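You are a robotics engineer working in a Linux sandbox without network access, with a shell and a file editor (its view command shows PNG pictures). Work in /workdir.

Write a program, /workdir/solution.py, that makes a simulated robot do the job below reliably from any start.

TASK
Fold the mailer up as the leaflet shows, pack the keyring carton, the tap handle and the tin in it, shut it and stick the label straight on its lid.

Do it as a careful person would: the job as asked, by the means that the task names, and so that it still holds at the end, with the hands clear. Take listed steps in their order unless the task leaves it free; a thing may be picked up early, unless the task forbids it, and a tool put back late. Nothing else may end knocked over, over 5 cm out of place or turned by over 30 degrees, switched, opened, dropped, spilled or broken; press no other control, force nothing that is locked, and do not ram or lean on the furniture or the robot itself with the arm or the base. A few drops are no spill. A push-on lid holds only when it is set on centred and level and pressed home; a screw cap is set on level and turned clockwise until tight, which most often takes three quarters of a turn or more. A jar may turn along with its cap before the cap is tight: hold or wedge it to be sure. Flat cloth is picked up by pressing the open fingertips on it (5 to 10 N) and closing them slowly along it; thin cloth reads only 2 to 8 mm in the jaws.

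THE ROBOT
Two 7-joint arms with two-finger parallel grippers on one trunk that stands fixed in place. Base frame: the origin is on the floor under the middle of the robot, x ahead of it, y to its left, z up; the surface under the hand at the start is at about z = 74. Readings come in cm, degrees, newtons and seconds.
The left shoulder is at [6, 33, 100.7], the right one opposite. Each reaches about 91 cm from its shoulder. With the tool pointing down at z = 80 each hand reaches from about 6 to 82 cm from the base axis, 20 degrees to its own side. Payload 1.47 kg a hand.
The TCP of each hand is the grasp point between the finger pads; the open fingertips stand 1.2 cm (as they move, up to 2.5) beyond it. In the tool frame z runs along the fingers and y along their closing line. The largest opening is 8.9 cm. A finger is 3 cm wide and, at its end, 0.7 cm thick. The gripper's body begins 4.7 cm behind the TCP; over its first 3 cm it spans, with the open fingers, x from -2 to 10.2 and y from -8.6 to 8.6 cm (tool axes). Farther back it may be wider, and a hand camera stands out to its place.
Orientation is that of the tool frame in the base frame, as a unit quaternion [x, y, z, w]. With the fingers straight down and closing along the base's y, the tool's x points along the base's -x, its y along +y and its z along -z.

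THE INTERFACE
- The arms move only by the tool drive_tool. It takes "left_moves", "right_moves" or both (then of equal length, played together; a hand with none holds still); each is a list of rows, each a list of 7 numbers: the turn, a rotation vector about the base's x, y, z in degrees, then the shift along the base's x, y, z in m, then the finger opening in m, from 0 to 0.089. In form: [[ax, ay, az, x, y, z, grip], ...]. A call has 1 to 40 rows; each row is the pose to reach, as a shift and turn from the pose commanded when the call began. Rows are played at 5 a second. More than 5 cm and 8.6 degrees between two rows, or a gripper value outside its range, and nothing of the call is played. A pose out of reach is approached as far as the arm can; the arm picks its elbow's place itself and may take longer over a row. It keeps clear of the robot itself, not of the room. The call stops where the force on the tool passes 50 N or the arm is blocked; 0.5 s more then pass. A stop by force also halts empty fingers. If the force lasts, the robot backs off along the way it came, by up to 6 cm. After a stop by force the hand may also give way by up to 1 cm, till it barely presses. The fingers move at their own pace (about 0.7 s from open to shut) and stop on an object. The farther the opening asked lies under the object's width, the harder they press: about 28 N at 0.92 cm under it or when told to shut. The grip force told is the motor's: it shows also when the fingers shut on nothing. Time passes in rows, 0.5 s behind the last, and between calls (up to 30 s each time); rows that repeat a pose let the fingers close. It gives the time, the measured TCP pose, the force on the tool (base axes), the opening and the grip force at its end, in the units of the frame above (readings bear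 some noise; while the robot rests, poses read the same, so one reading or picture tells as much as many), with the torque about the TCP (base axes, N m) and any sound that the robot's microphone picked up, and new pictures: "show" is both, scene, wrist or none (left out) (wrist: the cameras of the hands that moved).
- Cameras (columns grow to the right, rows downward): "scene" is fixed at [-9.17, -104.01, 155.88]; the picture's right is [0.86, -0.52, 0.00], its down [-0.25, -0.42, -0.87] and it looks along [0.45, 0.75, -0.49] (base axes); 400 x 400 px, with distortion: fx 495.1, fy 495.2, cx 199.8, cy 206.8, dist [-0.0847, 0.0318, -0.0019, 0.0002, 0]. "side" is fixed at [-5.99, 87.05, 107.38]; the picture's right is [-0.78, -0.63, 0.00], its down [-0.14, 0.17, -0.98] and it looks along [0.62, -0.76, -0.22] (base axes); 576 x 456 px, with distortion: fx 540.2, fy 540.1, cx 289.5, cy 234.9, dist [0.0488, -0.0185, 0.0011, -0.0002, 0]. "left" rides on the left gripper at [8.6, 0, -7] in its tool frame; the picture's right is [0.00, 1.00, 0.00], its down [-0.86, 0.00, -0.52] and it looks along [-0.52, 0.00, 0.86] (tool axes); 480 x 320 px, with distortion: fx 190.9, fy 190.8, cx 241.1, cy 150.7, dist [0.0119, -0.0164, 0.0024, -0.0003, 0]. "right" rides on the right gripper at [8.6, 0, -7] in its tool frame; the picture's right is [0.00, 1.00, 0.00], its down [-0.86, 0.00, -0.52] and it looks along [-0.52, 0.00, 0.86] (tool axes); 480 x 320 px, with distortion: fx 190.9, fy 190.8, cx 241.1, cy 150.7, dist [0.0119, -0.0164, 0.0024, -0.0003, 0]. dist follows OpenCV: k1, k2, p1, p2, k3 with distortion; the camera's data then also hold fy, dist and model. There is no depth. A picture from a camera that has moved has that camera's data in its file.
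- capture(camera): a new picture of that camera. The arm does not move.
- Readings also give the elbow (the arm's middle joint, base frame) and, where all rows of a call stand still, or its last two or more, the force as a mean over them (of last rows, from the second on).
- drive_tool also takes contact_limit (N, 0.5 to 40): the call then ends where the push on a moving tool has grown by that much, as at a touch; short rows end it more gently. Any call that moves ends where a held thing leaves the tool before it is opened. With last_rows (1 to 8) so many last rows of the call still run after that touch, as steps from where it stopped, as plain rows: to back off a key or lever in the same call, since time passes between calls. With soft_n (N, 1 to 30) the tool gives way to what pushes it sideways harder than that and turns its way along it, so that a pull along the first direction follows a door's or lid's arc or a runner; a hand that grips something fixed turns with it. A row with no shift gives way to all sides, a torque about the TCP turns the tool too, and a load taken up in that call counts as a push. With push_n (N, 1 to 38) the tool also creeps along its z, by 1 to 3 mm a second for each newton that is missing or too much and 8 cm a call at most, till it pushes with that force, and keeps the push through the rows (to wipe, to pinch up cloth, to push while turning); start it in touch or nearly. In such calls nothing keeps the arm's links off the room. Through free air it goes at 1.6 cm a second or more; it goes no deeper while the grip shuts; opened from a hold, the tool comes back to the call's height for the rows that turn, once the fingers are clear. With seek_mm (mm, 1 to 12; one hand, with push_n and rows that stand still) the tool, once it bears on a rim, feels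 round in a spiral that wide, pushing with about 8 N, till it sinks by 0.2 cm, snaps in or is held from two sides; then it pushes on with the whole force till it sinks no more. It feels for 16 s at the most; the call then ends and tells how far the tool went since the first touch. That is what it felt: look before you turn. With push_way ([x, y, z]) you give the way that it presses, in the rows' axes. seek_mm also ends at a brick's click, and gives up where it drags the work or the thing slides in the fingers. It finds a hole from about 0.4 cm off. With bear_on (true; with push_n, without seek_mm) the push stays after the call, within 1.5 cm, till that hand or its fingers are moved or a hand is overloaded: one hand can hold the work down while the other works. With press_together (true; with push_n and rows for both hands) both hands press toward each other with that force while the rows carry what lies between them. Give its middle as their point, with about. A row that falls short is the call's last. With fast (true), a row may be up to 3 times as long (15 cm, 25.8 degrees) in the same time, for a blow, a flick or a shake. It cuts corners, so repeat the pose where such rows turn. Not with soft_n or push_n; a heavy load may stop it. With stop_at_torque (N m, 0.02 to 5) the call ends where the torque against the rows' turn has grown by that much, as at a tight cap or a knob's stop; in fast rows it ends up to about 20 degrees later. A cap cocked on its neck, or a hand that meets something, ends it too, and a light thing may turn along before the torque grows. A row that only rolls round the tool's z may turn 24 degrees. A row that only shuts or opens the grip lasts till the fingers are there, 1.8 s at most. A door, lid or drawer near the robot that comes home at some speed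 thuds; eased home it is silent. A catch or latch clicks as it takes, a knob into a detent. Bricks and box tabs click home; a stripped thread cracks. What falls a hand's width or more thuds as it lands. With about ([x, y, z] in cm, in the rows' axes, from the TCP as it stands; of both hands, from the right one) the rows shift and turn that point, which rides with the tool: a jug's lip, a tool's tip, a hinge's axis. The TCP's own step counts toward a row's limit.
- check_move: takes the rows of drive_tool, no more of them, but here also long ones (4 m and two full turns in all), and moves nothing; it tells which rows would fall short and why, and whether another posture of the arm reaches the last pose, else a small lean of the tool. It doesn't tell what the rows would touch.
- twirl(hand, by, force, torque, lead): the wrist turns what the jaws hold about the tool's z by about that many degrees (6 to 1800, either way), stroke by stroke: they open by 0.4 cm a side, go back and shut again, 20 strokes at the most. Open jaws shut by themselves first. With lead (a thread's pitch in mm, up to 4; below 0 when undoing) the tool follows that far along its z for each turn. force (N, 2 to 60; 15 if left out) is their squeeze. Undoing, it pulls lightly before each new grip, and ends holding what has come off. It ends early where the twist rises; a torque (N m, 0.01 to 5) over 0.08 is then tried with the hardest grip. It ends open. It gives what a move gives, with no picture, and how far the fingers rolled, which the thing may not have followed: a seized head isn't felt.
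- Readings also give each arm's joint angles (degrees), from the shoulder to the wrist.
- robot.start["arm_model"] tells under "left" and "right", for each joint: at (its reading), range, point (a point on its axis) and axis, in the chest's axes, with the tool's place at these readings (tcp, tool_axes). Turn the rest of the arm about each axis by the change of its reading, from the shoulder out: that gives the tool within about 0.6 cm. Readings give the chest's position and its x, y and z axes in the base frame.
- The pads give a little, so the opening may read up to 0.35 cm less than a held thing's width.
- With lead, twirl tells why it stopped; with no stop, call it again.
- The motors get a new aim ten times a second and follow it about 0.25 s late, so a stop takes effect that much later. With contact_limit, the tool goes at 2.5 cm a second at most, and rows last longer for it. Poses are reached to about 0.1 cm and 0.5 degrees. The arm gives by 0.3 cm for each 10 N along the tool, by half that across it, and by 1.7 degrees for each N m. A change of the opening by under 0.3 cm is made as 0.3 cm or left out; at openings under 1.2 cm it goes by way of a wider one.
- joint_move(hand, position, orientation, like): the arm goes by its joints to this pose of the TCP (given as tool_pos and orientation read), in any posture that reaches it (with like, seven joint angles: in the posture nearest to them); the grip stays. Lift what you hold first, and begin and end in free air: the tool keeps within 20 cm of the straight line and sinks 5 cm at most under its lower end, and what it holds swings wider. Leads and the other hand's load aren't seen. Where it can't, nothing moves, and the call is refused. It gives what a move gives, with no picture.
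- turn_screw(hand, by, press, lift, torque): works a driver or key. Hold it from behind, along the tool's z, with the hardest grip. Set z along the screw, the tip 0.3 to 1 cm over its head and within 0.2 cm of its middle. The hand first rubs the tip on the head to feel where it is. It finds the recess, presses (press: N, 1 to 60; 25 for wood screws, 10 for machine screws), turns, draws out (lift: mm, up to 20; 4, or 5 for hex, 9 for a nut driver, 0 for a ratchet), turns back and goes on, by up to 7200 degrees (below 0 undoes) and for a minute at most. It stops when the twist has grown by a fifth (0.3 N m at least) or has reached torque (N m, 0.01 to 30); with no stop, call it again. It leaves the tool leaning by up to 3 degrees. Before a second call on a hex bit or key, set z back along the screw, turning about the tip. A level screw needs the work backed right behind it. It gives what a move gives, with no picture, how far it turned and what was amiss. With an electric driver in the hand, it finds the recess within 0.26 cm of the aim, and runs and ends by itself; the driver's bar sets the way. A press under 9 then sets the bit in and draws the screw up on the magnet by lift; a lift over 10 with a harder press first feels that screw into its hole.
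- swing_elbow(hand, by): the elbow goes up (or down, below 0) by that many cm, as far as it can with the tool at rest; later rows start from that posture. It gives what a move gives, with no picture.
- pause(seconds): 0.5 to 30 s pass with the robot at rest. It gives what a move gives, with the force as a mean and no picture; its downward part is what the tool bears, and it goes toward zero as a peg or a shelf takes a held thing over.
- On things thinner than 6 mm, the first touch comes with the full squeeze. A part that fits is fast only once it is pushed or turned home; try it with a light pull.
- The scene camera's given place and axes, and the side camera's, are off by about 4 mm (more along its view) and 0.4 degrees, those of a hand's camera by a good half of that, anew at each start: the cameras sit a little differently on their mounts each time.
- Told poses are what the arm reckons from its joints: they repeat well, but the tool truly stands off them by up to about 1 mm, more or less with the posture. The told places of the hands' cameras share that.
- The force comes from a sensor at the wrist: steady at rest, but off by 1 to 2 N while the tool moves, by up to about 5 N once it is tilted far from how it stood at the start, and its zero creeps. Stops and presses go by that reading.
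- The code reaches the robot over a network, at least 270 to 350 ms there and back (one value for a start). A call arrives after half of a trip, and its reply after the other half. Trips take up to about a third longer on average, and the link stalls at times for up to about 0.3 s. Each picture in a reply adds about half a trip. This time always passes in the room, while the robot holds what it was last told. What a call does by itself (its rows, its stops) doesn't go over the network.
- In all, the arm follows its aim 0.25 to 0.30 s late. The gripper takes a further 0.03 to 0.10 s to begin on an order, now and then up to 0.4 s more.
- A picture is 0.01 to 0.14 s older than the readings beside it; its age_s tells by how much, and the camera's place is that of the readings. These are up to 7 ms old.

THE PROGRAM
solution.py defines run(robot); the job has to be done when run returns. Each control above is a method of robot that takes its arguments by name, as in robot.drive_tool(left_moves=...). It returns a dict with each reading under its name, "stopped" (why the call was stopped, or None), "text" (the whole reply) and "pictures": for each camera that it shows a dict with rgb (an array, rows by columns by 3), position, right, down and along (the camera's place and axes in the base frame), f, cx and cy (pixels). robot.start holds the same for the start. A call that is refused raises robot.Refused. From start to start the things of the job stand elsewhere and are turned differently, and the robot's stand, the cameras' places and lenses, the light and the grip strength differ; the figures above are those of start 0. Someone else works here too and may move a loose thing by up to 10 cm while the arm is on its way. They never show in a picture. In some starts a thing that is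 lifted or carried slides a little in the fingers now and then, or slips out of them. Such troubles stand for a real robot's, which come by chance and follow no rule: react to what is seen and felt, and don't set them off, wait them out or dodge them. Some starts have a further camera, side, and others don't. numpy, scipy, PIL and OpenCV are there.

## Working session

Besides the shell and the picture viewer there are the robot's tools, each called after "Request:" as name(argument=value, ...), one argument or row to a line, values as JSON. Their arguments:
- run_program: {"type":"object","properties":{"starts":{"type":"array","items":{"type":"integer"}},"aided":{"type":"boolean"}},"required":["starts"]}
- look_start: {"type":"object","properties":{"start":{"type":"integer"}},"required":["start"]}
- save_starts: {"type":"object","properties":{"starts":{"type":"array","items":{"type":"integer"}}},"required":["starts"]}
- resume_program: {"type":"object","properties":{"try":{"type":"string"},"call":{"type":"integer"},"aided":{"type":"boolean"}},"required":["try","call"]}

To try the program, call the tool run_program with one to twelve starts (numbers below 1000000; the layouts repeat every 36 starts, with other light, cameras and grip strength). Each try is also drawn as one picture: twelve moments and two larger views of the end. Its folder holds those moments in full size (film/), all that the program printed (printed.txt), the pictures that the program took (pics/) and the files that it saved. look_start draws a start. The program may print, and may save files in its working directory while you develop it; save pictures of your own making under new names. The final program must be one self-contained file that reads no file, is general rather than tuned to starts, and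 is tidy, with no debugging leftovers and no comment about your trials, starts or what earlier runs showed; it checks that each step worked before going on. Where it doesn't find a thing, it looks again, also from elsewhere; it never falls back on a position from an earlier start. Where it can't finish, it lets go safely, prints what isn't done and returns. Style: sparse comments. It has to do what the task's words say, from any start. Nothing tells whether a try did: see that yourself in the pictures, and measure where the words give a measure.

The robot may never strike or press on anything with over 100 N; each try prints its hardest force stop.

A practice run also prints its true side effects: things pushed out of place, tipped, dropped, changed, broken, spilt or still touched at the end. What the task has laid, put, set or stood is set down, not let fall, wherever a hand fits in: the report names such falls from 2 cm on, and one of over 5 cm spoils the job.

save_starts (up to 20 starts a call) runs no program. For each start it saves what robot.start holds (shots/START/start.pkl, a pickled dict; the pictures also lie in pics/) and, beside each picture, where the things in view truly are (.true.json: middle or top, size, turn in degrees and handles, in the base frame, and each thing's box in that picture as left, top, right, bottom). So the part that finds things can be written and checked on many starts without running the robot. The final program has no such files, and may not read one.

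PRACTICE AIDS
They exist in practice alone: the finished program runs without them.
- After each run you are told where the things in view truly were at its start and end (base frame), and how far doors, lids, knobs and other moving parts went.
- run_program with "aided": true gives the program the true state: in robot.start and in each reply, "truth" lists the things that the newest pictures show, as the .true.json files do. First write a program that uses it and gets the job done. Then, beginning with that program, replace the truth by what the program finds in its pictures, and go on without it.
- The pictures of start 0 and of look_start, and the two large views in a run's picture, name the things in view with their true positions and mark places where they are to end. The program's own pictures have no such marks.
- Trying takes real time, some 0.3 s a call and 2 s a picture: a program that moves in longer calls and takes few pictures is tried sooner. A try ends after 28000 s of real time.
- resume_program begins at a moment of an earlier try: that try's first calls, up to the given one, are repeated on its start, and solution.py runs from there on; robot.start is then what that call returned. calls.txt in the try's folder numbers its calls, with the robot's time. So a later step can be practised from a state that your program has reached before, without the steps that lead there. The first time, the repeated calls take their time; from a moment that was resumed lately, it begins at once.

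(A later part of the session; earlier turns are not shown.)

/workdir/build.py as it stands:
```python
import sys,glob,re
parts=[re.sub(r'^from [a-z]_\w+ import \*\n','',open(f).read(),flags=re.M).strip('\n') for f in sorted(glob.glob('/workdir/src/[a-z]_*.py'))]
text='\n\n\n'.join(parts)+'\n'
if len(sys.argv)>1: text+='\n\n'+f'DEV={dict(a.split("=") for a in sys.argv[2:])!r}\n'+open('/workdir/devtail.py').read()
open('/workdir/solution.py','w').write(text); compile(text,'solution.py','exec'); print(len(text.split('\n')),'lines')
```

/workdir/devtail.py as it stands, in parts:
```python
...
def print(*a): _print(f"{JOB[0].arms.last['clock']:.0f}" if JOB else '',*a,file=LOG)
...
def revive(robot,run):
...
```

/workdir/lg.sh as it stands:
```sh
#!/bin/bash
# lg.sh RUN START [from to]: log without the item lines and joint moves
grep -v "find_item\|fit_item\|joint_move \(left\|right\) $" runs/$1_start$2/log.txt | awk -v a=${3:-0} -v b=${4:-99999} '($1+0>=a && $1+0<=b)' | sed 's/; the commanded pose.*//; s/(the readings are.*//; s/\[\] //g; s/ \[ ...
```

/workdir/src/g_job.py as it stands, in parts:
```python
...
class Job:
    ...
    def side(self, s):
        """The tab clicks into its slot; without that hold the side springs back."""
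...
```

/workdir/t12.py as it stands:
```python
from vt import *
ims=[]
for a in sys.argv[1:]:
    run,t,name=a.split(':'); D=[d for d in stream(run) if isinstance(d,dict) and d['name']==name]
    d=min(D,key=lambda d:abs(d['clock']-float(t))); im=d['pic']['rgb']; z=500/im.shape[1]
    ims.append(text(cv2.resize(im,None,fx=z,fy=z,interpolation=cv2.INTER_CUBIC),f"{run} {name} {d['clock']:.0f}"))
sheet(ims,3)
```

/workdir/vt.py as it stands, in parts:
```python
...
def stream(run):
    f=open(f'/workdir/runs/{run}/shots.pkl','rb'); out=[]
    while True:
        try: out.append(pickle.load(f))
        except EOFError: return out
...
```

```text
truly, at the start (base frame, cm): mailer middle [47.0, 2.5, 74.1], turned -91.0 degrees; keyring carton middle [62.4, 24.8, 74.8], turned -9.0 degrees; mailer inside top [47.4, 2.5, 74.3], turned -91.0 degrees; tap handle middle [35.5, 32.9, 74.9], turned -113.0 degrees; tin middle [51.9, 33.7, 74.9], turned 73.0 degrees; label middle [41.0, -33.7, 81.6], turned -58.0 degrees; mailer right outer wall middle [46.7, -10.3, 74.1], turned to -0.0 degrees (shut 90.0, open 0.0); mailer left inner wall middle [47.5, 22.6, 74.1], turned to -0.0 degrees (shut 90.0, open 0.0); mailer right wall top middle [46.7, -14.0, 74.1], turned to -0.0 degrees (shut 90.0, open 0.0); mailer right back ear middle [55.2, -9.0, 74.1], turned to 0.0 degrees (shut 90.0, open 0.0); mailer left wall top middle [47.4, 18.9, 74.1], turned to -0.0 degrees (shut 90.0, open 0.0); mailer right inner wall middle [46.6, -17.7, 74.1], turned to -0.0 degrees (shut 90.0, open 0.0); mailer right front ear middle [38.4, -8.6, 74.1], turned to -0.0 degrees (shut 90.0, open 0.0); mailer left outer wall middle [47.3, 15.2, 74.1], turned to -0.0 degrees (shut 90.0, open 0.0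); mailer back wall middle [55.6, 2.3, 74.1], turned to -0.0 degrees (shut 90.0, open 0.0); mailer left front ear middle [38.9, 13.9, 74.1], turned to -0.0 degrees (shut 90.0, open 0.0)
truly, at the end (base frame, cm): mailer middle [47.7, 16.5, 74.1], turned -93.0 degrees; keyring carton middle [48.4, 16.4, 75.1], turned -3.0 degrees; mailer inside top [48.1, 16.5, 74.3], turned -93.0 degrees; tap handle middle [47.3, 16.3, 78.7], turned -95.0 degrees; tin middle [47.4, 16.3, 76.9], turned 75.0 degrees; label middle [48.1, 14.5, 80.9], turned -93.0 degrees; mailer left wall top middle [48.1, 25.5, 80.9], turned to 91.4 degrees (shut 90.0, open 0.0); mailer right wall top middle [47.2, 7.5, 80.9], turned to 91.6 degrees (shut 90.0, open 0.0); mailer left front ear middle [45.2, 25.7, 77.4], turned to 89.5 degrees (shut 90.0, open 0.0); mailer right front ear middle [44.3, 7.7, 77.4], turned to 89.5 degrees (shut 90.0, open 0.0); mailer left outer wall middle [48.1, 25.9, 77.6], turned to 89.6 degrees (shut 90.0, open 0.0); mailer left lid wing middle [48.3, 24.5, 78.2], turned to 93.4 degrees (shut 90.0, open 0.0); mailer right outer wall middle [47.2, 7.2, 77.6], turned to 89.6 degrees (shut 90.0, open 0.0); mailer left inner wall middle [48.1, 25.1, 77.6], turned to 88.0 degrees (shut 90.0, open 0.0); mailer right lid wing middle [47.4, 8.4, 78.2], turned to 91.8 degrees (shut 90.0, open 0.0); mailer right inner wall middle [47.2, 7.9, 77.6], turned to 87.8 degrees (shut 90.0, open 0.0)
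truly, parts that move: mailer right outer wall turns from 90 (shut) to 0 (open) degrees: -0 at the start, -0.5 to 90.4 on the way, 89.6 at the end; mailer left inner wall turns from 90 (shut) to 0 (open) degrees: -0 at the start, -0 to 109.8 on the way, 88 at the end; mailer right wall top turns from 90 (shut) to 0 (open) degrees: -0 at the start, -0.9 to 99.2 on the way, 91.6 at the end; mailer right back ear turns from 90 (shut) to 0 (open) degrees: 0 at the start, -56.6 to 162.5 on the way, 89.5 at the end; mailer left wall top turns from 90 (shut) to 0 (open) degrees: -0 at the start, -0.9 to 99.2 on the way, 91.4 at the end; mailer right inner wall turns from 90 (shut) to 0 (open) degrees: -0 at the start, -0 to 109 on the way, 87.8 at the end; mailer right front ear turns from 90 (shut) to 0 (open) degrees: -0 at the start, -0 to 168.3 on the way, 89.5 at the end; mailer left outer wall turns from 90 (shut) to 0 (open) degrees: -0 at the start, -0 to 90.4 on the way, 89.6 at the end
1112 The mailer is packed, shut and labelled.

start 588: the program ran to its end; ended at 1155 s after 542 calls; force stops 1, the hardest at 50 N; side effects: none; picture: runs/079_start588/film.png
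truly, at the start (base frame, cm): mailer middle [49.4, -3.6, 74.1], turned -103.0 degrees; keyring carton middle [63.4, 31.7, 74.8], turned 89.0 degrees; mailer inside top [49.8, -3.7, 74.3], turned -103.0 degrees; tap handle middle [31.6, 21.4, 74.9], turned -103.0 degrees; tin middle [49.2, 30.5, 74.9], turned -37.0 degrees; label middle [44.8, -36.4, 81.6], turned -104.0 degrees; mailer right back ear middle [54.9, -16.5, 74.1], turned to 0.0 degrees (shut 90.0, open 0.0); mailer right outer wall middle [46.4, -16.1, 74.1], turned to -0.0 degrees (shut 90.0, open 0.0); mailer right wall top middle [45.6, -19.7, 74.1], turned to -0.0 degrees (shut 90.0, open 0.0); mailer right lid wing middle [63.3, -17.9, 74.1], turned to 0.0 degrees (shut 90.0, open 0.0); mailer right inner wall middle [44.7, -23.2, 74.1], turned to -0.0 degrees (shut 90.0, open 0.0); mailer back wall middle [57.7, -5.6, 74.1], turned to -0.0 degrees (shut 90.0, open 0.0); mailer lid middle [65.9, -7.5, 74.1], turned to -0.0 degrees (shut 90.0, open 0.0); mailer right front ear middle [38.6, -12.7, 74.1], turned to -0.0 degrees (shut 90.0, open 0.0); label feeder middle [50.7, -37.8, 77.7], turned -104.0 degrees; mailer front wall middle [41.1, -1.7, 74.1], turned to 0.0 degrees (shut 90.0, open 0.0)
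truly, at the end (base frame, cm): mailer middle [45.5, 7.5, 74.1], turned -99.0 degrees; keyring carton middle [46.2, 7.3, 75.1], turned -9.0 degrees; mailer inside top [45.9, 7.4, 74.3], turned -99.0 degrees; tap handle middle [45.0, 7.5, 78.7], turned -102.0 degrees; tin middle [45.2, 7.4, 76.9], turned -35.0 degrees; label middle [45.4, 5.6, 80.9], turned -98.0 degrees; mailer right wall top middle [44.2, -1.4, 80.9], turned to 92.5 degrees (shut 90.0, open 0.0); mailer left wall top middle [46.9, 16.4, 80.9], turned to 91.5 degrees (shut 90.0, open 0.0); mailer right front ear middle [41.3, -1.0, 77.4], turned to 89.5 degrees (shut 90.0, open 0.0); mailer left front ear middle [44.0, 16.8, 77.4], turned to 89.5 degrees (shut 90.0, open 0.0); mailer right outer wall middle [44.1, -1.8, 77.6], turned to 89.6 degrees (shut 90.0, open 0.0); mailer right lid wing middle [44.5, -0.6, 78.2], turned to 91.3 degrees (shut 90.0, open 0.0); mailer right inner wall middle [44.2, -1.1, 77.6], turned to 86.9 degrees (shut 90.0, open 0.0); mailer left outer wall middle [47.0, 16.7, 77.6], turned to 89.6 degrees (shut 90.0, open 0.0); mailer left lid wing middle [47.0, 15.5, 78.2], turned to 92.2 degrees (shut 90.0, open 0.0); mailer left inner wall middle [46.9, 16.0, 77.6], turned to 87.9 degrees (shut 90.0, open 0.0)
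truly, parts that move: mailer right back ear turns from 90 (shut) to 0 (open) degrees: 0 at the start, -65.3 to 162.4 on the way, 89.5 at the end; mailer right outer wall turns from 90 (shut) to 0 (open) degrees: -0 at the start, -0 to 90.4 on the way, 89.6 at the end; mailer right wall top turns from 90 (shut) to 0 (open) degrees: -0 at the start, -0.9 to 99.2 on the way, 92.5 at the end; mailer right lid wing turns from 90 (shut) to 0 (open) degrees: 0 at the start, 0 to 166 on the way, 91.3 at the end; mailer right inner wall turns from 90 (shut) to 0 (open) degrees: -0 at the start, -0.1 to 108.4 on the way, 86.9 at the end; mailer back wall turns from 90 (shut) to 0 (open) degrees: -0 at the start, -0 to 159.2 on the way, 91.1 at the end; mailer lid turns from 90 (shut) to 0 (open) degrees: -0 at the start, -3 to 91.5 on the way, 91.5 at the end; mailer right front ear turns from 90 (shut) to 0 (open) degrees: -0 at the start, -0 to 171.2 on the way, 89.5 at the end
1155 The mailer is packed, shut and labelled.

start 592: the program ran to its end; ended at 1106 s after 494 calls; force stops 1, the hardest at 50 N; side effects: none; picture: runs/079_start592/film.png
truly, at the start (base frame, cm): mailer middle [50.2, 0.2, 74.1], turned -47.0 degrees; keyring carton middle [73.6, 27.9, 74.8], turned 82.0 degrees; mailer inside top [50.5, 0.4, 74.3], turned -47.0 degrees; tap handle middle [57.6, 43.0, 74.9], turned -43.0 degrees; tin middle [44.3, 34.0, 74.9], turned 143.0 degrees; label middle [40.6, -26.4, 81.6], turned -106.0 degrees; mailer front wall middle [44.0, -5.6, 74.1], turned to 0.0 degrees (shut 90.0, open 0.0); mailer right front ear middle [51.7, -13.8, 74.1], turned to -0.0 degrees (shut 90.0, open 0.0); label feeder middle [46.5, -28.1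, 77.7], turned -106.0 degrees; mailer right outer wall middle [58.9, -9.2, 74.1], turned to -0.0 degrees (shut 90.0, open 0.0); mailer left front ear middle [36.4, 2.7, 74.1], turned to -0.0 degrees (shut 90.0, open 0.0); mailer right wall top middle [61.4, -11.9, 74.1], turned to -0.0 degrees (shut 90.0, open 0.0); mailer right inner wall middle [63.9, -14.6, 74.1], turned to -0.0 degrees (shut 90.0, open 0.0); mailer back wall middle [56.5, 6.0, 74.1], turned to -0.0 degrees (shut 90.0, open 0.0); mailer left outer wall middle [41.6, 9.5, 74.1], turned to -0.0 degrees (shut 90.0, open 0.0); mailer right back ear middle [64.0, -2.4, 74.1], turned to 0.0 degrees (shut 90.0, open 0.0)
truly, at the end (base frame, cm): mailer middle [46.6, 18.2, 74.1], turned -96.0 degrees; keyring carton middle [47.1, 17.8, 75.1], turned -8.0 degrees; mailer inside top [47.0, 18.2, 74.3], turned -96.0 degrees; tap handle middle [46.0, 18.1, 78.7], turned -100.0 degrees; tin middle [46.3, 18.1, 76.9], turned 144.0 degrees; label middle [46.7, 16.2, 80.9], turned -96.0 degrees; mailer left wall top middle [47.6, 27.2, 80.9], turned to 92.4 degrees (shut 90.0, open 0.0); mailer right wall top middle [45.6, 9.3, 80.9], turned to 91.2 degrees (shut 90.0, open 0.0); mailer left front ear middle [44.7, 27.5, 77.4], turned to 89.5 degrees (shut 90.0, open 0.0); mailer right front ear middle [42.7, 9.6, 77.4], turned to 89.5 degrees (shut 90.0, open 0.0); mailer left outer wall middle [47.7, 27.5, 77.6], turned to 89.6 degrees (shut 90.0, open 0.0); mailer left lid wing middle [47.7, 26.3, 78.2], turned to 92.0 degrees (shut 90.0, open 0.0); mailer left inner wall middle [47.6, 26.8, 77.6], turned to 86.9 degrees (shut 90.0, open 0.0); mailer right outer wall middle [45.6, 8.9, 77.6], turned to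 89.6 degrees (shut 90.0, open 0.0); mailer right lid wing middle [45.9, 10.2, 78.2], turned to 92.2 degrees (shut 90.0, open 0.0); mailer right inner wall middle [45.7, 9.6, 77.6], turned to 88.2 degrees (shut 90.0, open 0.0)
truly, parts that move: mailer front wall turns from 90 (shut) to 0 (open) degrees: 0 at the start, 0 to 130.3 on the way, 89.3 at the end; mailer right front ear turns from 90 (shut) to 0 (open) degrees: -0 at the start, -0 to 172 on the way, 89.5 at the end; mailer right outer wall turns from 90 (shut) to 0 (open) degrees: -0 at the start, -0.5 to 90.4 on the way, 89.6 at the end; mailer left front ear turns from 90 (shut) to 0 (open) degrees: -0 at the start, -0 to 170.8 on the way, 89.5 at the end; mailer right wall top turns from 90 (shut) to 0 (open) degrees: -0 at the start, -0.9 to 99 on the way, 91.2 at the end; mailer right inner wall turns from 90 (shut) to 0 (open) degrees: -0 at the start, -0 to 101.3 on the way, 88.2 at the end; mailer back wall turns from 90 (shut) to 0 (open) degrees: -0 at the start, -0 to 160.9 on the way, 91.1 at the end; mailer left outer wall turns from 90 (shut) to 0 (open) degrees: -0 at the start, -0 to 90.4 on the way, 89.6 at the end
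1106 The mailer is packed, shut and labelled.
```

```bash
cd /workdir; for s in 45 503 587 594 579 590 593 597 611 591 588 592; do echo "== $s"; grep -E "STOP|Trouble|SHORT" -B1 runs/079_start$s/log.txt | grep -v "^--" | grep -v "left the tool" | cut -c1-170 | head -8; done
```

```text
== 45
237   slide R 0,0,1 2,-4,8 1,-6,15
237   STOP stopped in row 12 (right hand):  at 50 N  [0.0, -1.0, 1.0] [-1.0, 1.0, 2.0] [-118, -38, 155, 112, 62, 12, -49]
240 Trouble: stopped in row 12 (right hand): the force on the tool passed its limit at 50 N (the readings are from after the stop); the commanded pose is now the measured
480   hold_side L 1,0,1 -1,1,12 -4,2,25
905   fit_item tin @51.0,50.7,0 off 0.0,-0.2,0 0.50
918 Trouble: the tin is not between the fingers
== 503
310   hold_side L 0,-1,0 -2,2,14 -4,4,25
658   roll_side L 0,1,2 0,0,2 -1,0,1 0,0,2
658 Trouble: the inner wall does not go down
759   fit_item keyring carton @67.4,38.7,46 off -0.3,0.2,-2 0.43
770 Trouble: the keyring carton is not between the fingers
== 587
266   hold_side L 0,0,1 -2,-1,15 -3,-1,23
519   lift_side R 0,0,0 -1,-2,7 -1,-7,5 -1,-5,1 -1,-4,0 0,-4,0 0,-2,0 1,-2,1 0,-1,0
534   roll_side R -1,-2,1 0,0,2 0,0,1 0,0,1
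644   roll_side L 1,2,0 0,1,1 1,0,1 0,0,0
644 Trouble: the inner wall does not go down
679   right_side L 0,0,1 1,6,0 1,4,0
== 594
532   roll_side R 0,-2,1 0,0,2 -1,0,1 0,0,2
702   fit_item keyring carton @61.3,45.0,135 off 0.4,-0.2,-1 0.33
719 Trouble: the keyring carton is not between the fingers
== 579
24 DRAG keyring carton [55.5, 46.5]
33 Trouble: there was nothing to press on
288   hold_side L 0,-1,0 -3,1,15 -4,1,24
== 590
264   slide R 0,0,0 -5,0,12 -5,0,12
264   STOP stopped in row 24 (left hand):  at 50 N  [-1.0, 0.0, 1.0] [0.0, -0.0, -0.0] [8, 25, 22, 130, -33, 12, 24]
269 Trouble: stopped in row 24 (left hand): the force on the tool passed its limit at 50 N (the readings are from after the stop); the commanded pose is now the measured 
420   hold_side R 0,0,0 -2,-2,14 -3,-3,26g7.3
678   roll_side L 0,2,1 1,0,2 1,0,1 0,0,2
902   pick_up L 1,0,0 0,1,0 0,1,1g2.5 1,0,0g2.5
== 593
447   hold_side L -2,2,0 -4,0,13 -4,-1,25
731   roll_side R 0,-2,0 0,-1,1 0,0,1 0,0,1
== 597
128   slide R 0,0,0 1,-4,10 1,-7,16
128   STOP stopped in row 17 (right hand):  at 50 N  [-0.0, 1.0, 0.0] [-0.0, -0.0, 1.0] [36, 30, -5, 123, 34, 3, -31]
132 Trouble: stopped in row 17 (right hand): the force on the tool passed its limit at 50 N (the readings are from after the stop); the commanded pose is now the measured
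319   hold_side L 0,0,-1 -1,0,12 -2,1,26
659   roll_side L 0,1,1 1,0,2 0,0,1 -1,0,1
== 611
536   lift_side R 0,-1,0 -2,-1,6 -2,-7,8 1,-6,2 0,-5,0 0,-3,0 -1,-2,1 0,-2,0 0,-1,0
550   roll_side R 0,-1,1 0,0,2 0,0,1 0,0,1
== 591
140   slide L 1,-5,14/-0,-7,14
140   STOP stopped in row 1 (left hand):  at 50 N  [-0.0, 0.0, 0.0] [-0.0, -0.0, 1.0] [40, 17, -30, 141, 47, 13, -48]
141 Trouble: stopped in row 1 (left hand): the force on the tool passed its limit at 50 N (the readings are from after the stop); the commanded pose is now the measured o
248   hold_side L 1,0,-2 -2,-1,14 -6,0,24
== 588
52 DRAG tin [51.25, 40.5]
61 Trouble: there was nothing to press on
222   lift_front R 0,0,0 -1,-1,3 -9,0,5 -7,1,0
222   STOP stopped in row 4 (left hand):  at 50 N  [-0.0, -0.0, 3.0] [-1.0, -2.0, 2.0] [116, -94, -104, 130, -69, 46, -50]
224 Trouble: stopped in row 4 (left hand): the force on the tool passed its limit at 50 N (the readings are from after the stop); the commanded pose is now the measured o
579   roll_side L 0,2,0 0,0,1 0,0,1 0,0,0
== 592
132   slide R -1,0,0 -4,1,9 -6,2,16
132   STOP stopped in row 28 (left hand):  at 50 N  [-1.0, 0.0, 2.0] [-1.0, -1.0, 1.0] [-16, 20, 24, 137, -26, 11, 14]
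138 Trouble: stopped in row 28 (left hand): the force on the tool passed its limit at 50 N (the readings are from after the stop); the commanded pose is now the measured 
558   roll_side R 0,-2,0 1,0,2 0,0,1 0,0,1
651   roll_side L 0,1,1 1,0,1 0,0,1 1,0,0
```

```bash
cd /workdir; W=190 ./lg.sh 079 611 440 700
```

```text
443   square_back R 0,0,0 0,0,0
446 LOOK @50.6,10.9,8 q0.94 BW=93
470   fold_front R -2,0,2 0,-1,0
472 LOOK @50.7,10.9,8 q0.85 err -0.3,0.0,0.2 FW=73
488   hold_front L 0,-1,3g0.3 -2,1,13g0.3
488 LOOK @50.7,11.0,8 q0.78 FW=88
504   fold_front_ear R 0,0,0 1,0,1 0,-1,0
506 LOOK @50.8,11.1,8 q0.78 RFE=88(92)
536   lift_side R 0,-1,0 -2,-1,6 -2,-7,8 1,-6,2 0,-5,0 0,-3,0 -1,-2,1 0,-2,0 0,-1,0
536   STOP stopped in row 7 (right hand): the held thing left the tool [1.0, -0.0, 2.0] [0.0, -1.0, 0.0]
550   roll_side R 0,-1,1 0,0,2 0,0,1 0,0,1
550   STOP stopped in row 8 (right hand): the held thing left the tool [2.0, -1.0, 1.0] [0.0, -0.0, 2.0]
564   close_side R -1,-1,0 0,1,3g1.9 0,-1,3g0.9 0,0,0
569   seat_side R 0,0,1 -4,3,20 0,0,0
571 LOOK @50.8,11.0,8 q0.40/0.71 BW=76 ROW=38? RWT=52? RIW=50? RLW=-24? cpu6
598   right_side R 0,1,1 0,-1,0 0,-1,1
605   close_side R -1,1,0 1,3,1 0,0,0g0.9 0,0,1
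610   seat_side R 0,0,0 -3,5,19 0,0,0
613 LOOK @51.0,11.1,8 q0.80 ROW=46? RWT=52? RIW=53(72) RLW=8?
630   right_side R 0,0,0 0,-1,0 -1,-1,0
638   close_side R 0,-1,2 1,0,2g1.8 0,-1,0g0.9 0,0,0
644   seat_side R 0,0,0 -4,5,19 0,0,0
646 LOOK @50.9,11.0,8 q0.77 ROW=47? RWT=50? RIW=57(73) RLW=8?
665   right_side R 0,1,0 0,-1,0 0,-1,0
673   close_side R 0,-1,1 1,1,2 -1,1,0g0.9 0,0,0
679   seat_side R 0,0,1 -3,4,19 0,0,0
682 LOOK @50.9,11.0,8 q0.76 ROW=46? RWT=50? RIW=59(73) RLW=8?
691 Stopped, because the crease ('inner', -1) doesn't stay bent. Not done: folding the mailer, packing, shutting the lid, labelling.
```

```bash
cd /workdir; grep -hE -A1 "lift_side|roll_side|close_side|seat_side|right_side" runs/079_start{503,587,593,45}/log.txt | grep -vE "^--|joint_move" | cut -c1-125 | sed 's/stopped in//; s/the held thing left the tool/LEFT/' | head -70; python3 t12.py 079_start611:506:right 079_start611:571:right 079_start611:613:right 079_start611:506:left 079_start611:613:left 079_start611:682:left
```

```text
551   lift_side R 0,0,0 -1,0,6 0,-7,6 1,-7,0 1,-5,0 1,-5,0 1,-2,0 1,-2,1 0,-1,1
562   roll_side R 0,-1,1 0,0,2 1,0,1 0,1,1
571   close_side R 2,-3,2g3.5 -1,-3,6g2.3 -2,-7,7g0.9 0,0,0
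576   seat_side R 0,0,0 -10,-2,21* 0,0,0
579 LOOK @51.4,9.8,8 q0.78 BW=94(90)
648   lift_side L 1,0,0 -2,2,7 -1,8,6 0,5,0 0,5,1 0,4,1 0,3,1 0,2,2 0,1,0
658   roll_side L 0,1,2 0,0,2 -1,0,1 0,0,2
658 Trouble: the inner wall does not go down
660   close_side L 0,2,0
669 LOOK @51.5,9.7,8 q0.93 LOW=50 LWT=42(54) LIW=46(28) LLW=0
702   right_side L 0,0,1 0,1,0 0,0,1
712   close_side L 0,3,6 0,-1,8g2.2 0,3,9g0.9 0,0,0
717   seat_side L 0,0,1 -8,5,23* 0,0,0
719 LOOK @51.8,9.6,8 q0.80 BW=93(90)
519   lift_side R 0,0,0 -1,-2,7 -1,-7,5 -1,-5,1 -1,-4,0 0,-4,0 0,-2,0 1,-2,1 0,-1,0
519   STOP  row 7 (right hand): LEFT [-1.0, -0.0, 3.0] [-0.0, -1.0, 0.0]
534   roll_side R -1,-2,1 0,0,2 0,0,1 0,0,1
534   STOP  row 8 (right hand): LEFT [0.0, -0.0, 2.0] [-0.0, -1.0, -1.0]
547   close_side R -1,-4,2 0,0,3g2.2 0,-5,5g1.0 0,0,0
552   seat_side R 0,0,0 -3,-4,15* 0,0,0
554 LOOK @46.7,15.8,357 q0.80 err 0.2,0.2,0.0 BW=90
634   lift_side L 1,0,0 -2,1,7 0,8,5 1,7,-1 0,5,0 1,5,-1 0,2,-1 0,2,2 0,1,1
644   roll_side L 1,2,0 0,1,1 1,0,1 0,0,0
644 Trouble: the inner wall does not go down
646   close_side L 1,2,-2
655 LOOK @46.8,15.3,357 q0.91 err 0.1,-0.2,-0.1 LOW=50 LWT=34(53) LIW=43(23) LLW=-0
679   right_side L 0,0,1 1,6,0 1,4,0
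679   STOP  row 9 (left hand): LEFT [0.0, 1.0, 0.0] [-0.0, -1.0, 1.0]
692   close_side L 2,6,5 1,2,7g2.3 -2,9,8g1.0 0,0,0
697   seat_side L 1,0,0 -7,2,21* 1,0,0
699 LOOK @46.9,15.0,356 q0.80 err -0.1,-0.5,-0.6 BW=89
723   lift_side R 0,0,0 -1,-2,6 -1,-6,6 1,-3,0 0,-6,0 0,-4,0 0,-2,0 1,-2,1 0,-1,0
731   roll_side R 0,-2,0 0,-1,1 0,0,1 0,0,1
731   STOP  row 8 (right hand): LEFT [-2.0, 2.0, 0.0] [0.0, -1.0, 1.0]
744   close_side R -1,1,0 0,3,3g1.9 -1,0,3g0.9 0,0,-1
749   seat_side R 0,0,0 -2,-3,15* 0,0,0
752 LOOK @46.2,23.5,1 q0.80 err 0.3,0.0,-0.1 BW=92(89)
837   lift_side L 2,-2,0 -3,0,7 0,8,4 1,7,0 0,5,0 0,4,0 0,2,0 0,2,0 0,1,0
848   roll_side L -1,1,1 0,0,1 0,0,0 0,0,0
856   close_side L 0,8,5 -1,5,8g2.3 -3,11,9g0.9 0,0,0
861   seat_side L 0,0,0 -12,2,28* 0,0,0
863 LOOK @46.6,23.3,1 q0.83 err 0.2,-0.3,0.1 BW=93(89)
718   lift_side R -1,-1,-2 -1,-1,5 -1,-8,7 -1,-6,1 0,-6,0 0,-5,0 0,-3,0 -1,-1,3 -1,0,1
729   roll_side R -1,-1,1 -1,-3,8 0,0,2 0,0,1
737   close_side R 0,-7,7 0,-6,8g2.1 -2,-11,9g0.9 0,0,1
742   seat_side R 0,0,0 -2,-3,20* 0,0,0
745 LOOK @50.5,12.6,8 q0.60 err 0.1,0.1,1.4 tilt 2 BW=92
828   lift_side L -1,-1,-1 0,1,4 -1,9,6 1,6,0 1,5,1 2,5,0 0,2,0 1,2,0 -1,1,0
838   roll_side L 0,2,0 0,0,1 0,0,0 0,0,1
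846   close_side L 1,8,7 0,3,8g2.2 0,9,9g0.9 0,0,0
852   seat_side L 0,0,0 -6,6,25* 0,0,0
854 LOOK @50.5,12.4,8 q0.65 err -0.1,-0.2,-0.2 BW=90
```

View /tmp/m.png

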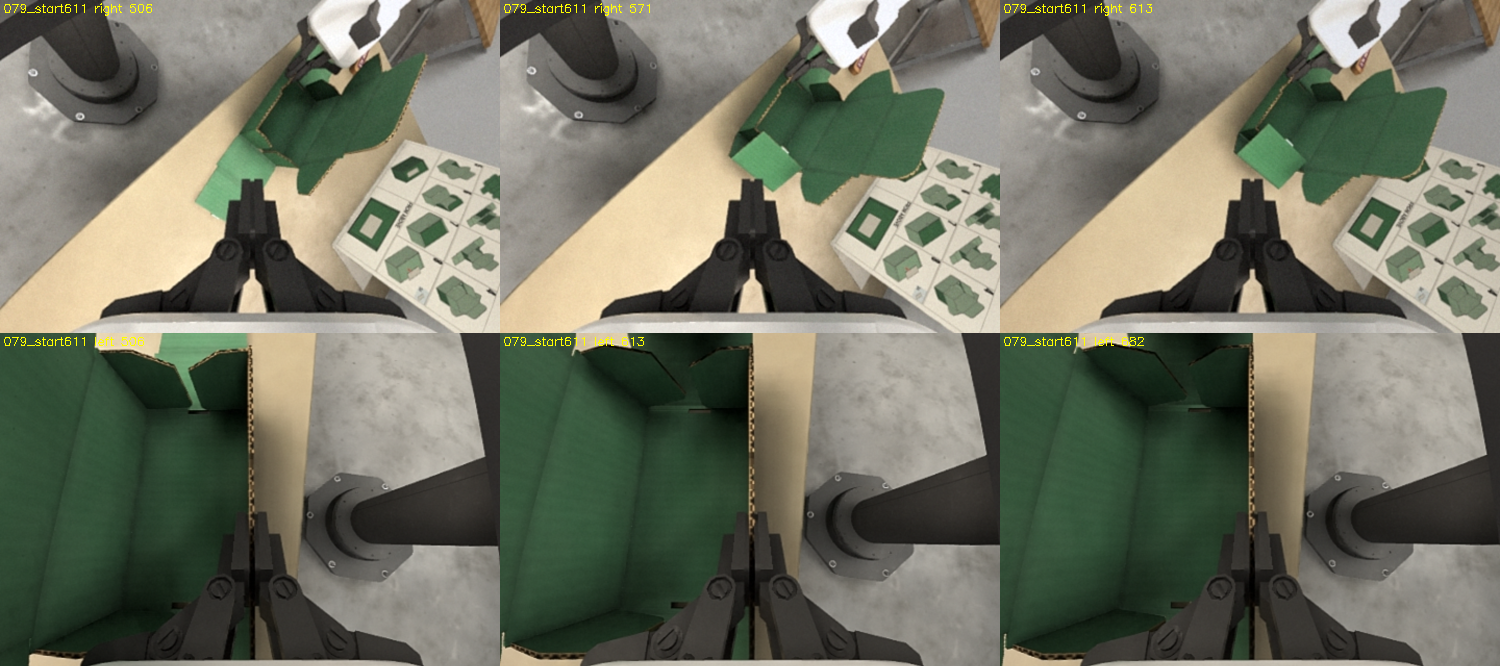

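```bash
cd /workdir; awk '{ if ($0 ~ / (50[3-9]|56[89]|57[0-4])\.[0-9]/) print }' runs/079_start611/calls.txt | cut -c1-110 | head -30; ls r*.py; tail -25 devtail.py; cat rside.py 2>/dev/null | head -20
```

```text
228 504.1 s drive_tool
229 506.5 s drive_tool
230 506.9 s capture
231 507.4 s capture
260 569.0 s drive_tool
261 571.3 s drive_tool
262 571.6 s capture
263 572.1 s capture
r196.py
rslide.py
class Spy:
    def __init__(self,robot): self.r=robot; self.start=robot.start; self.Refused=robot.Refused
    def __getattr__(self,n): return getattr(self.r,n)
    def joint_move(self,**k):
        try: r=self.r.joint_move(**k); d=np.abs(np.array(r[k['hand']+'_joint angles'])-k['like']).max(); print('  joint_move',k['hand'],r['stopped'] or (f'off{d:.0f}' if d>6 else '')); return r
        except self.Refused as e: print('  joint_move refused',str(e)[:100]); raise
    def swing_elbow(self,**k):
        r=self.r.swing_elbow(**k); print('  swing',k['hand'],f"{k['by']:.0f}",r['stopped'] or ''); return r
    def drive_tool(self,**k):
        r=self.r.drive_tool(**k)
        if r['stopped'] and 'as much as was asked' not in r['stopped']: flush(); print('  STOP',r['stopped'].replace('the force on the tool passed its limit','').split('(the readings')[0].split('; the comm')[0][:150],*[np.round(r[h+'_ft_force']).tolist() for h in HAND.values()],*[np.round(r[h+'_joint angles']).astype(int).tolist() for h in HAND.values() if 'left the tool' not in r['stopped'] and h in r['stopped'][:40]])
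        for l in r['text'].split('\n'):
            if 'out of reach' in l: flush(); print('  SHORT',l[:150],{h:r[h+'_joint angles'] for h in HAND.values() if h+'_moves' in k})
        return r
INIT=Job.__init__
def _init(self,robot): INIT(self,robot); JOB.append(self)
Job.__init__=_init
RUN=run
def run(robot):
    if 'arm_model' not in robot.start: robot.start['arm_model']=pickle.load(open('/workdir/shots/0/start.pkl','rb'))['arm_model']
    try:
        if 'resume' in DEV: globals()['robot']=Spy(robot); exec(open('/workdir/'+DEV['resume']).read(),globals())
        else: RUN(Spy(robot))
    except Exception: print(traceback.format_exc())
    flush(); LOG.close(); _print(open('log.txt').read().strip().split('\n')[-1][:200])
```

```bash
cd /workdir; cat > r611.py <<'E'
job=revive(robot,'079_start611'); job.side(-1); print('locked',job.locked)
E
python3 build.py dev look=0 items=0 snap=lift_side,roll_side,close_side,seat_side resume=r611.py
```

```text
2076 lines
```

Request:
resume_program(
  try="runs/079_start611",
  call=231,
  aided=true,
)

```text
start 611: the program ran to its end; ended at 580 s after 52 calls; force stops 0; side effects: so box front is still touched; picture: runs/080_start611/film.png
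truly, at the start (base frame, cm): mailer middle [56.0, -12.9, 74.1], turned -102.0 degrees; keyring carton middle [74.3, 12.4, 74.8], turned -136.0 degrees; mailer inside top [56.4, -13.0, 74.3], turned -102.0 degrees; tap handle middle [55.4, 22.2, 74.9], turned -75.0 degrees; tin middle [46.3, 15.3, 74.9], turned 63.0 degrees; label middle [71.9, -47.3, 81.6], turned -51.0 degrees; mailer right inner wall middle [51.8, -32.6, 74.1], turned to -0.0 degrees (shut 90.0, open 0.0); mailer right wall top middle [52.6, -29.1, 74.1], turned to -0.0 degrees (shut 90.0, open 0.0); mailer right outer wall middle [53.4, -25.4, 74.1], turned to -0.0 degrees (shut 90.0, open 0.0); mailer right front ear middle [45.5, -22.2, 74.1], turned to -0.0 degrees (shut 90.0, open 0.0); mailer right back ear middle [61.9, -25.7, 74.1], turned to 0.0 degrees (shut 90.0, open 0.0); mailer front wall middle [47.7, -11.2, 74.1], turned to 0.0 degrees (shut 90.0, open 0.0); mailer right lid wing middle [70.3, -26.9, 74.1], turned to 0.0 degrees (shut 90.0, open 0.0); mailer back wall middle [64.4, -14.7, 74.1], turned to -0.0 degrees (shut 90.0, open 0.0); mailer left front ear middle [50.1, -0.2, 74.1], turned to -0.0 degrees (shut 90.0, open 0.0); mailer left inner wall middle [60.2, 6.8, 74.1], turned to -0.0 degrees (shut 90.0, open 0.0)
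truly, at the end (base frame, cm): mailer middle [50.9, 10.9, 74.2], turned -81.0 degrees; keyring carton middle [67.9, 38.3, 74.8], turned -139.0 degrees; mailer inside top [51.3, 11.0, 74.3], turned -81.0 degrees; tap handle middle [55.4, 42.1, 74.9], turned -75.0 degrees; tin middle [46.4, 44.9, 74.9], turned 63.0 degrees; label middle [71.9, -47.3, 81.6], turned -51.0 degrees; mailer front wall middle [45.8, 10.2, 77.6], turned to 89.2 degrees (shut 90.0, open 0.0); mailer left front ear middle [44.1, 21.3, 77.4], turned to 0.0 degrees (shut 90.0, open 0.0); mailer left back ear middle [53.3, 20.5, 77.9], turned to 87.3 degrees (shut 90.0, open 0.0); mailer left outer wall middle [49.0, 23.5, 74.2], turned to 0.6 degrees (shut 90.0, open 0.0); mailer back wall middle [56.8, 11.8, 77.5], turned to 76.2 degrees (shut 90.0, open 0.0); mailer left lid wing middle [55.9, 22.5, 85.7], turned to 9.2 degrees (shut 90.0, open 0.0); mailer lid middle [57.8, 12.0, 85.8], turned to 11.5 degrees (shut 90.0, open 0.0); mailer left wall top middle [48.5, 27.2, 74.2], turned to -0.2 degrees (shut 90.0, open 0.0); mailer right front ear middle [49.4, 1.6, 77.5], turned to 89.9 degrees (shut 90.0, open 0.0); mailer right inner wall middle [52.6, 0.2, 81.8], turned to 69.4 degrees (shut 90.0, open 0.0)
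truly, parts that move: mailer right inner wall turns from 90 (shut) to 0 (open) degrees: -0 at the start, -0 to 121.8 on the way, 69.4 at the end; mailer right wall top turns from 90 (shut) to 0 (open) degrees: -0 at the start, -1 to 57.7 on the way, 31.1 at the end; mailer right outer wall turns from 90 (shut) to 0 (open) degrees: -0 at the start, -1.3 to 90.4 on the way, 50.3 at the end; mailer right front ear turns from 90 (shut) to 0 (open) degrees: -0 at the start, -0 to 171.6 on the way, 89.9 at the end; mailer right back ear turns from 90 (shut) to 0 (open) degrees: 0 at the start, -70.8 to 161 on the way, 89.1 at the end; mailer front wall turns from 90 (shut) to 0 (open) degrees: 0 at the start, 0 to 131.7 on the way, 89.2 at the end; mailer right lid wing turns from 90 (shut) to 0 (open) degrees: 0 at the start, 0 to 7.1 on the way, 7.1 at the end; mailer back wall turns from 90 (shut) to 0 (open) degrees: -0 at the start, -0 to 160.3 on the way, 76.2 at the end
578 locked set()
```

```bash
cd /workdir; d=$(ls -d runs/*start611* | tail -1); echo $d; cut -c1-700 $d/log.txt
```

```text
runs/080_start611
509   joint_move right 
539   lift_side R 0,0,0 [] -1,-2,6 [] -1,-7,6 [] 0,-6,0 [] 0,-6,0 [] 0,-3,0 [] -1,-2,1 [RWT20 RIW14] 1,-2,1 [ROW18 RWT28 RIW14] 0,-1,0 [ROW44 RWT29 RIW11]
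539   STOP stopped in row 7 (right hand): the held thing left the tool [2.0, -0.0, 1.0] [0.0, -0.0, 0.0]
559   roll_side R 0,-1,1 [ROW90 RWT32 RIW11 RLW7] 0,0,2 [BW74 ROW90 RWT51 RIW46 RBE93] 0,0,1 [ROW82 RWT52 RIW44 RLW7] 0,0,1 [BW74 ROW84 RWT44 RIW79 RLW7]
569   close_side R 0,-1,4 [BW75 ROW90 RWT57 RIW104] 1,0,3g1.8 [BW75 ROW90 RWT57 RIW115 RLW7] 0,-2,0g0.9 [BW75 ROW90 RWT58 RIW122 RLW7] 0,0,0 [ROW57 RWT31 RIW73 RLW7]
576   seat_side R 0,0,1 [ROW53 RWT34 RIW81 RLW7] -2,5,20 [ROW60 RWT30 RIW86 RBE108 RLW7] 0,0,0 [ROW50 RWT31 RIW76 RLW7]
578 LOOK @51.1,11.0,8 q0.60 err 0.2,0.1,-1.2 BW=82(76) ROW=49? RWT=51? RIW=48(69) RLW=-8?
578 locked set()
```

```bash
cd /workdir; python3 - <<'E'
from vt import *
S=stream('080_start611'); D=[d for d in S if isinstance(d,dict)]
print('state',D[0]['state'])
for k,d in enumerate(D):
    t=d['truth']; print(k,d['name'][0],round(d['clock']),{n[7:]:t[n]['now'] for n in ('mailer back wall','mailer lid','mailer right lid wing','mailer right back ear') if n in t}, np.round(t['mailer']['centre'],1) if 'mailer' in t else '',t.get('mailer',{}).get('tilt',''))
    if d['clock']>556: break
E
```

```text
state [50.81 11.05  8.32 87.88 89.29 12.67  1.63 -1.41 -0.64 -0.09 -0.34 89.37  9.9   0.69 -0.67 -0.54 88.36 87.57 -0.63]
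0 r 518 {'back wall': 87.9, 'lid': 14.6} [50.9 11.  74.1] 0
1 r 520 {'back wall': 87.9, 'lid': 14.6} [50.9 11.  74.1] 0
2 r 523 {'back wall': 87.9, 'lid': 14.6} [50.9 11.  74.1] 0
3 r 525 {'back wall': 87.9, 'lid': 14.6} [50.9 11.  74.1] 0
4 r 527 {'back wall': 87.9, 'lid': 14.6} [50.9 11.1 74.1] 0
5 r 529 {'back wall': 87.9, 'lid': 14.6} [51.  11.1 74.1] 0
6 r 533 {'back wall': 87.9, 'lid': 14.6, 'right lid wing': 0.1} [51.  11.1 74.1] 0
7 l 533 {'back wall': 87.9, 'lid': 14.6, 'right lid wing': 0.1} [51.  11.1 74.1] 0
8 s 533 {'back wall': 87.9, 'lid': 14.6, 'right lid wing': 0.1} [51.  11.1 74.1] 0
9 r 537 {'back wall': 87.9, 'lid': 14.6} [50.9 11.  74.2] 0
10 r 539 {'right lid wing': 0.1} [50.9 11.  74.1] 0
11 r 546 {'lid': 10.8, 'right lid wing': 7.1, 'right back ear': 90.3} [50.9 11.  74.2] 0
12 r 549 {'back wall': 74.1, 'lid': 10.8, 'right back ear': 92.7} [51.  11.  74.2] 0
13 r 552 {'right lid wing': 7.1, 'right back ear': 89.1} [51.  10.9 74.2] 0
14 r 556 {'back wall': 74.4, 'right lid wing': 7.1, 'right back ear': 87.6} [50.9 10.9 74.2] 0
15 r 559 {'back wall': 74.7, 'right back ear': 91.2} [50.9 11.  74.2] 0
```

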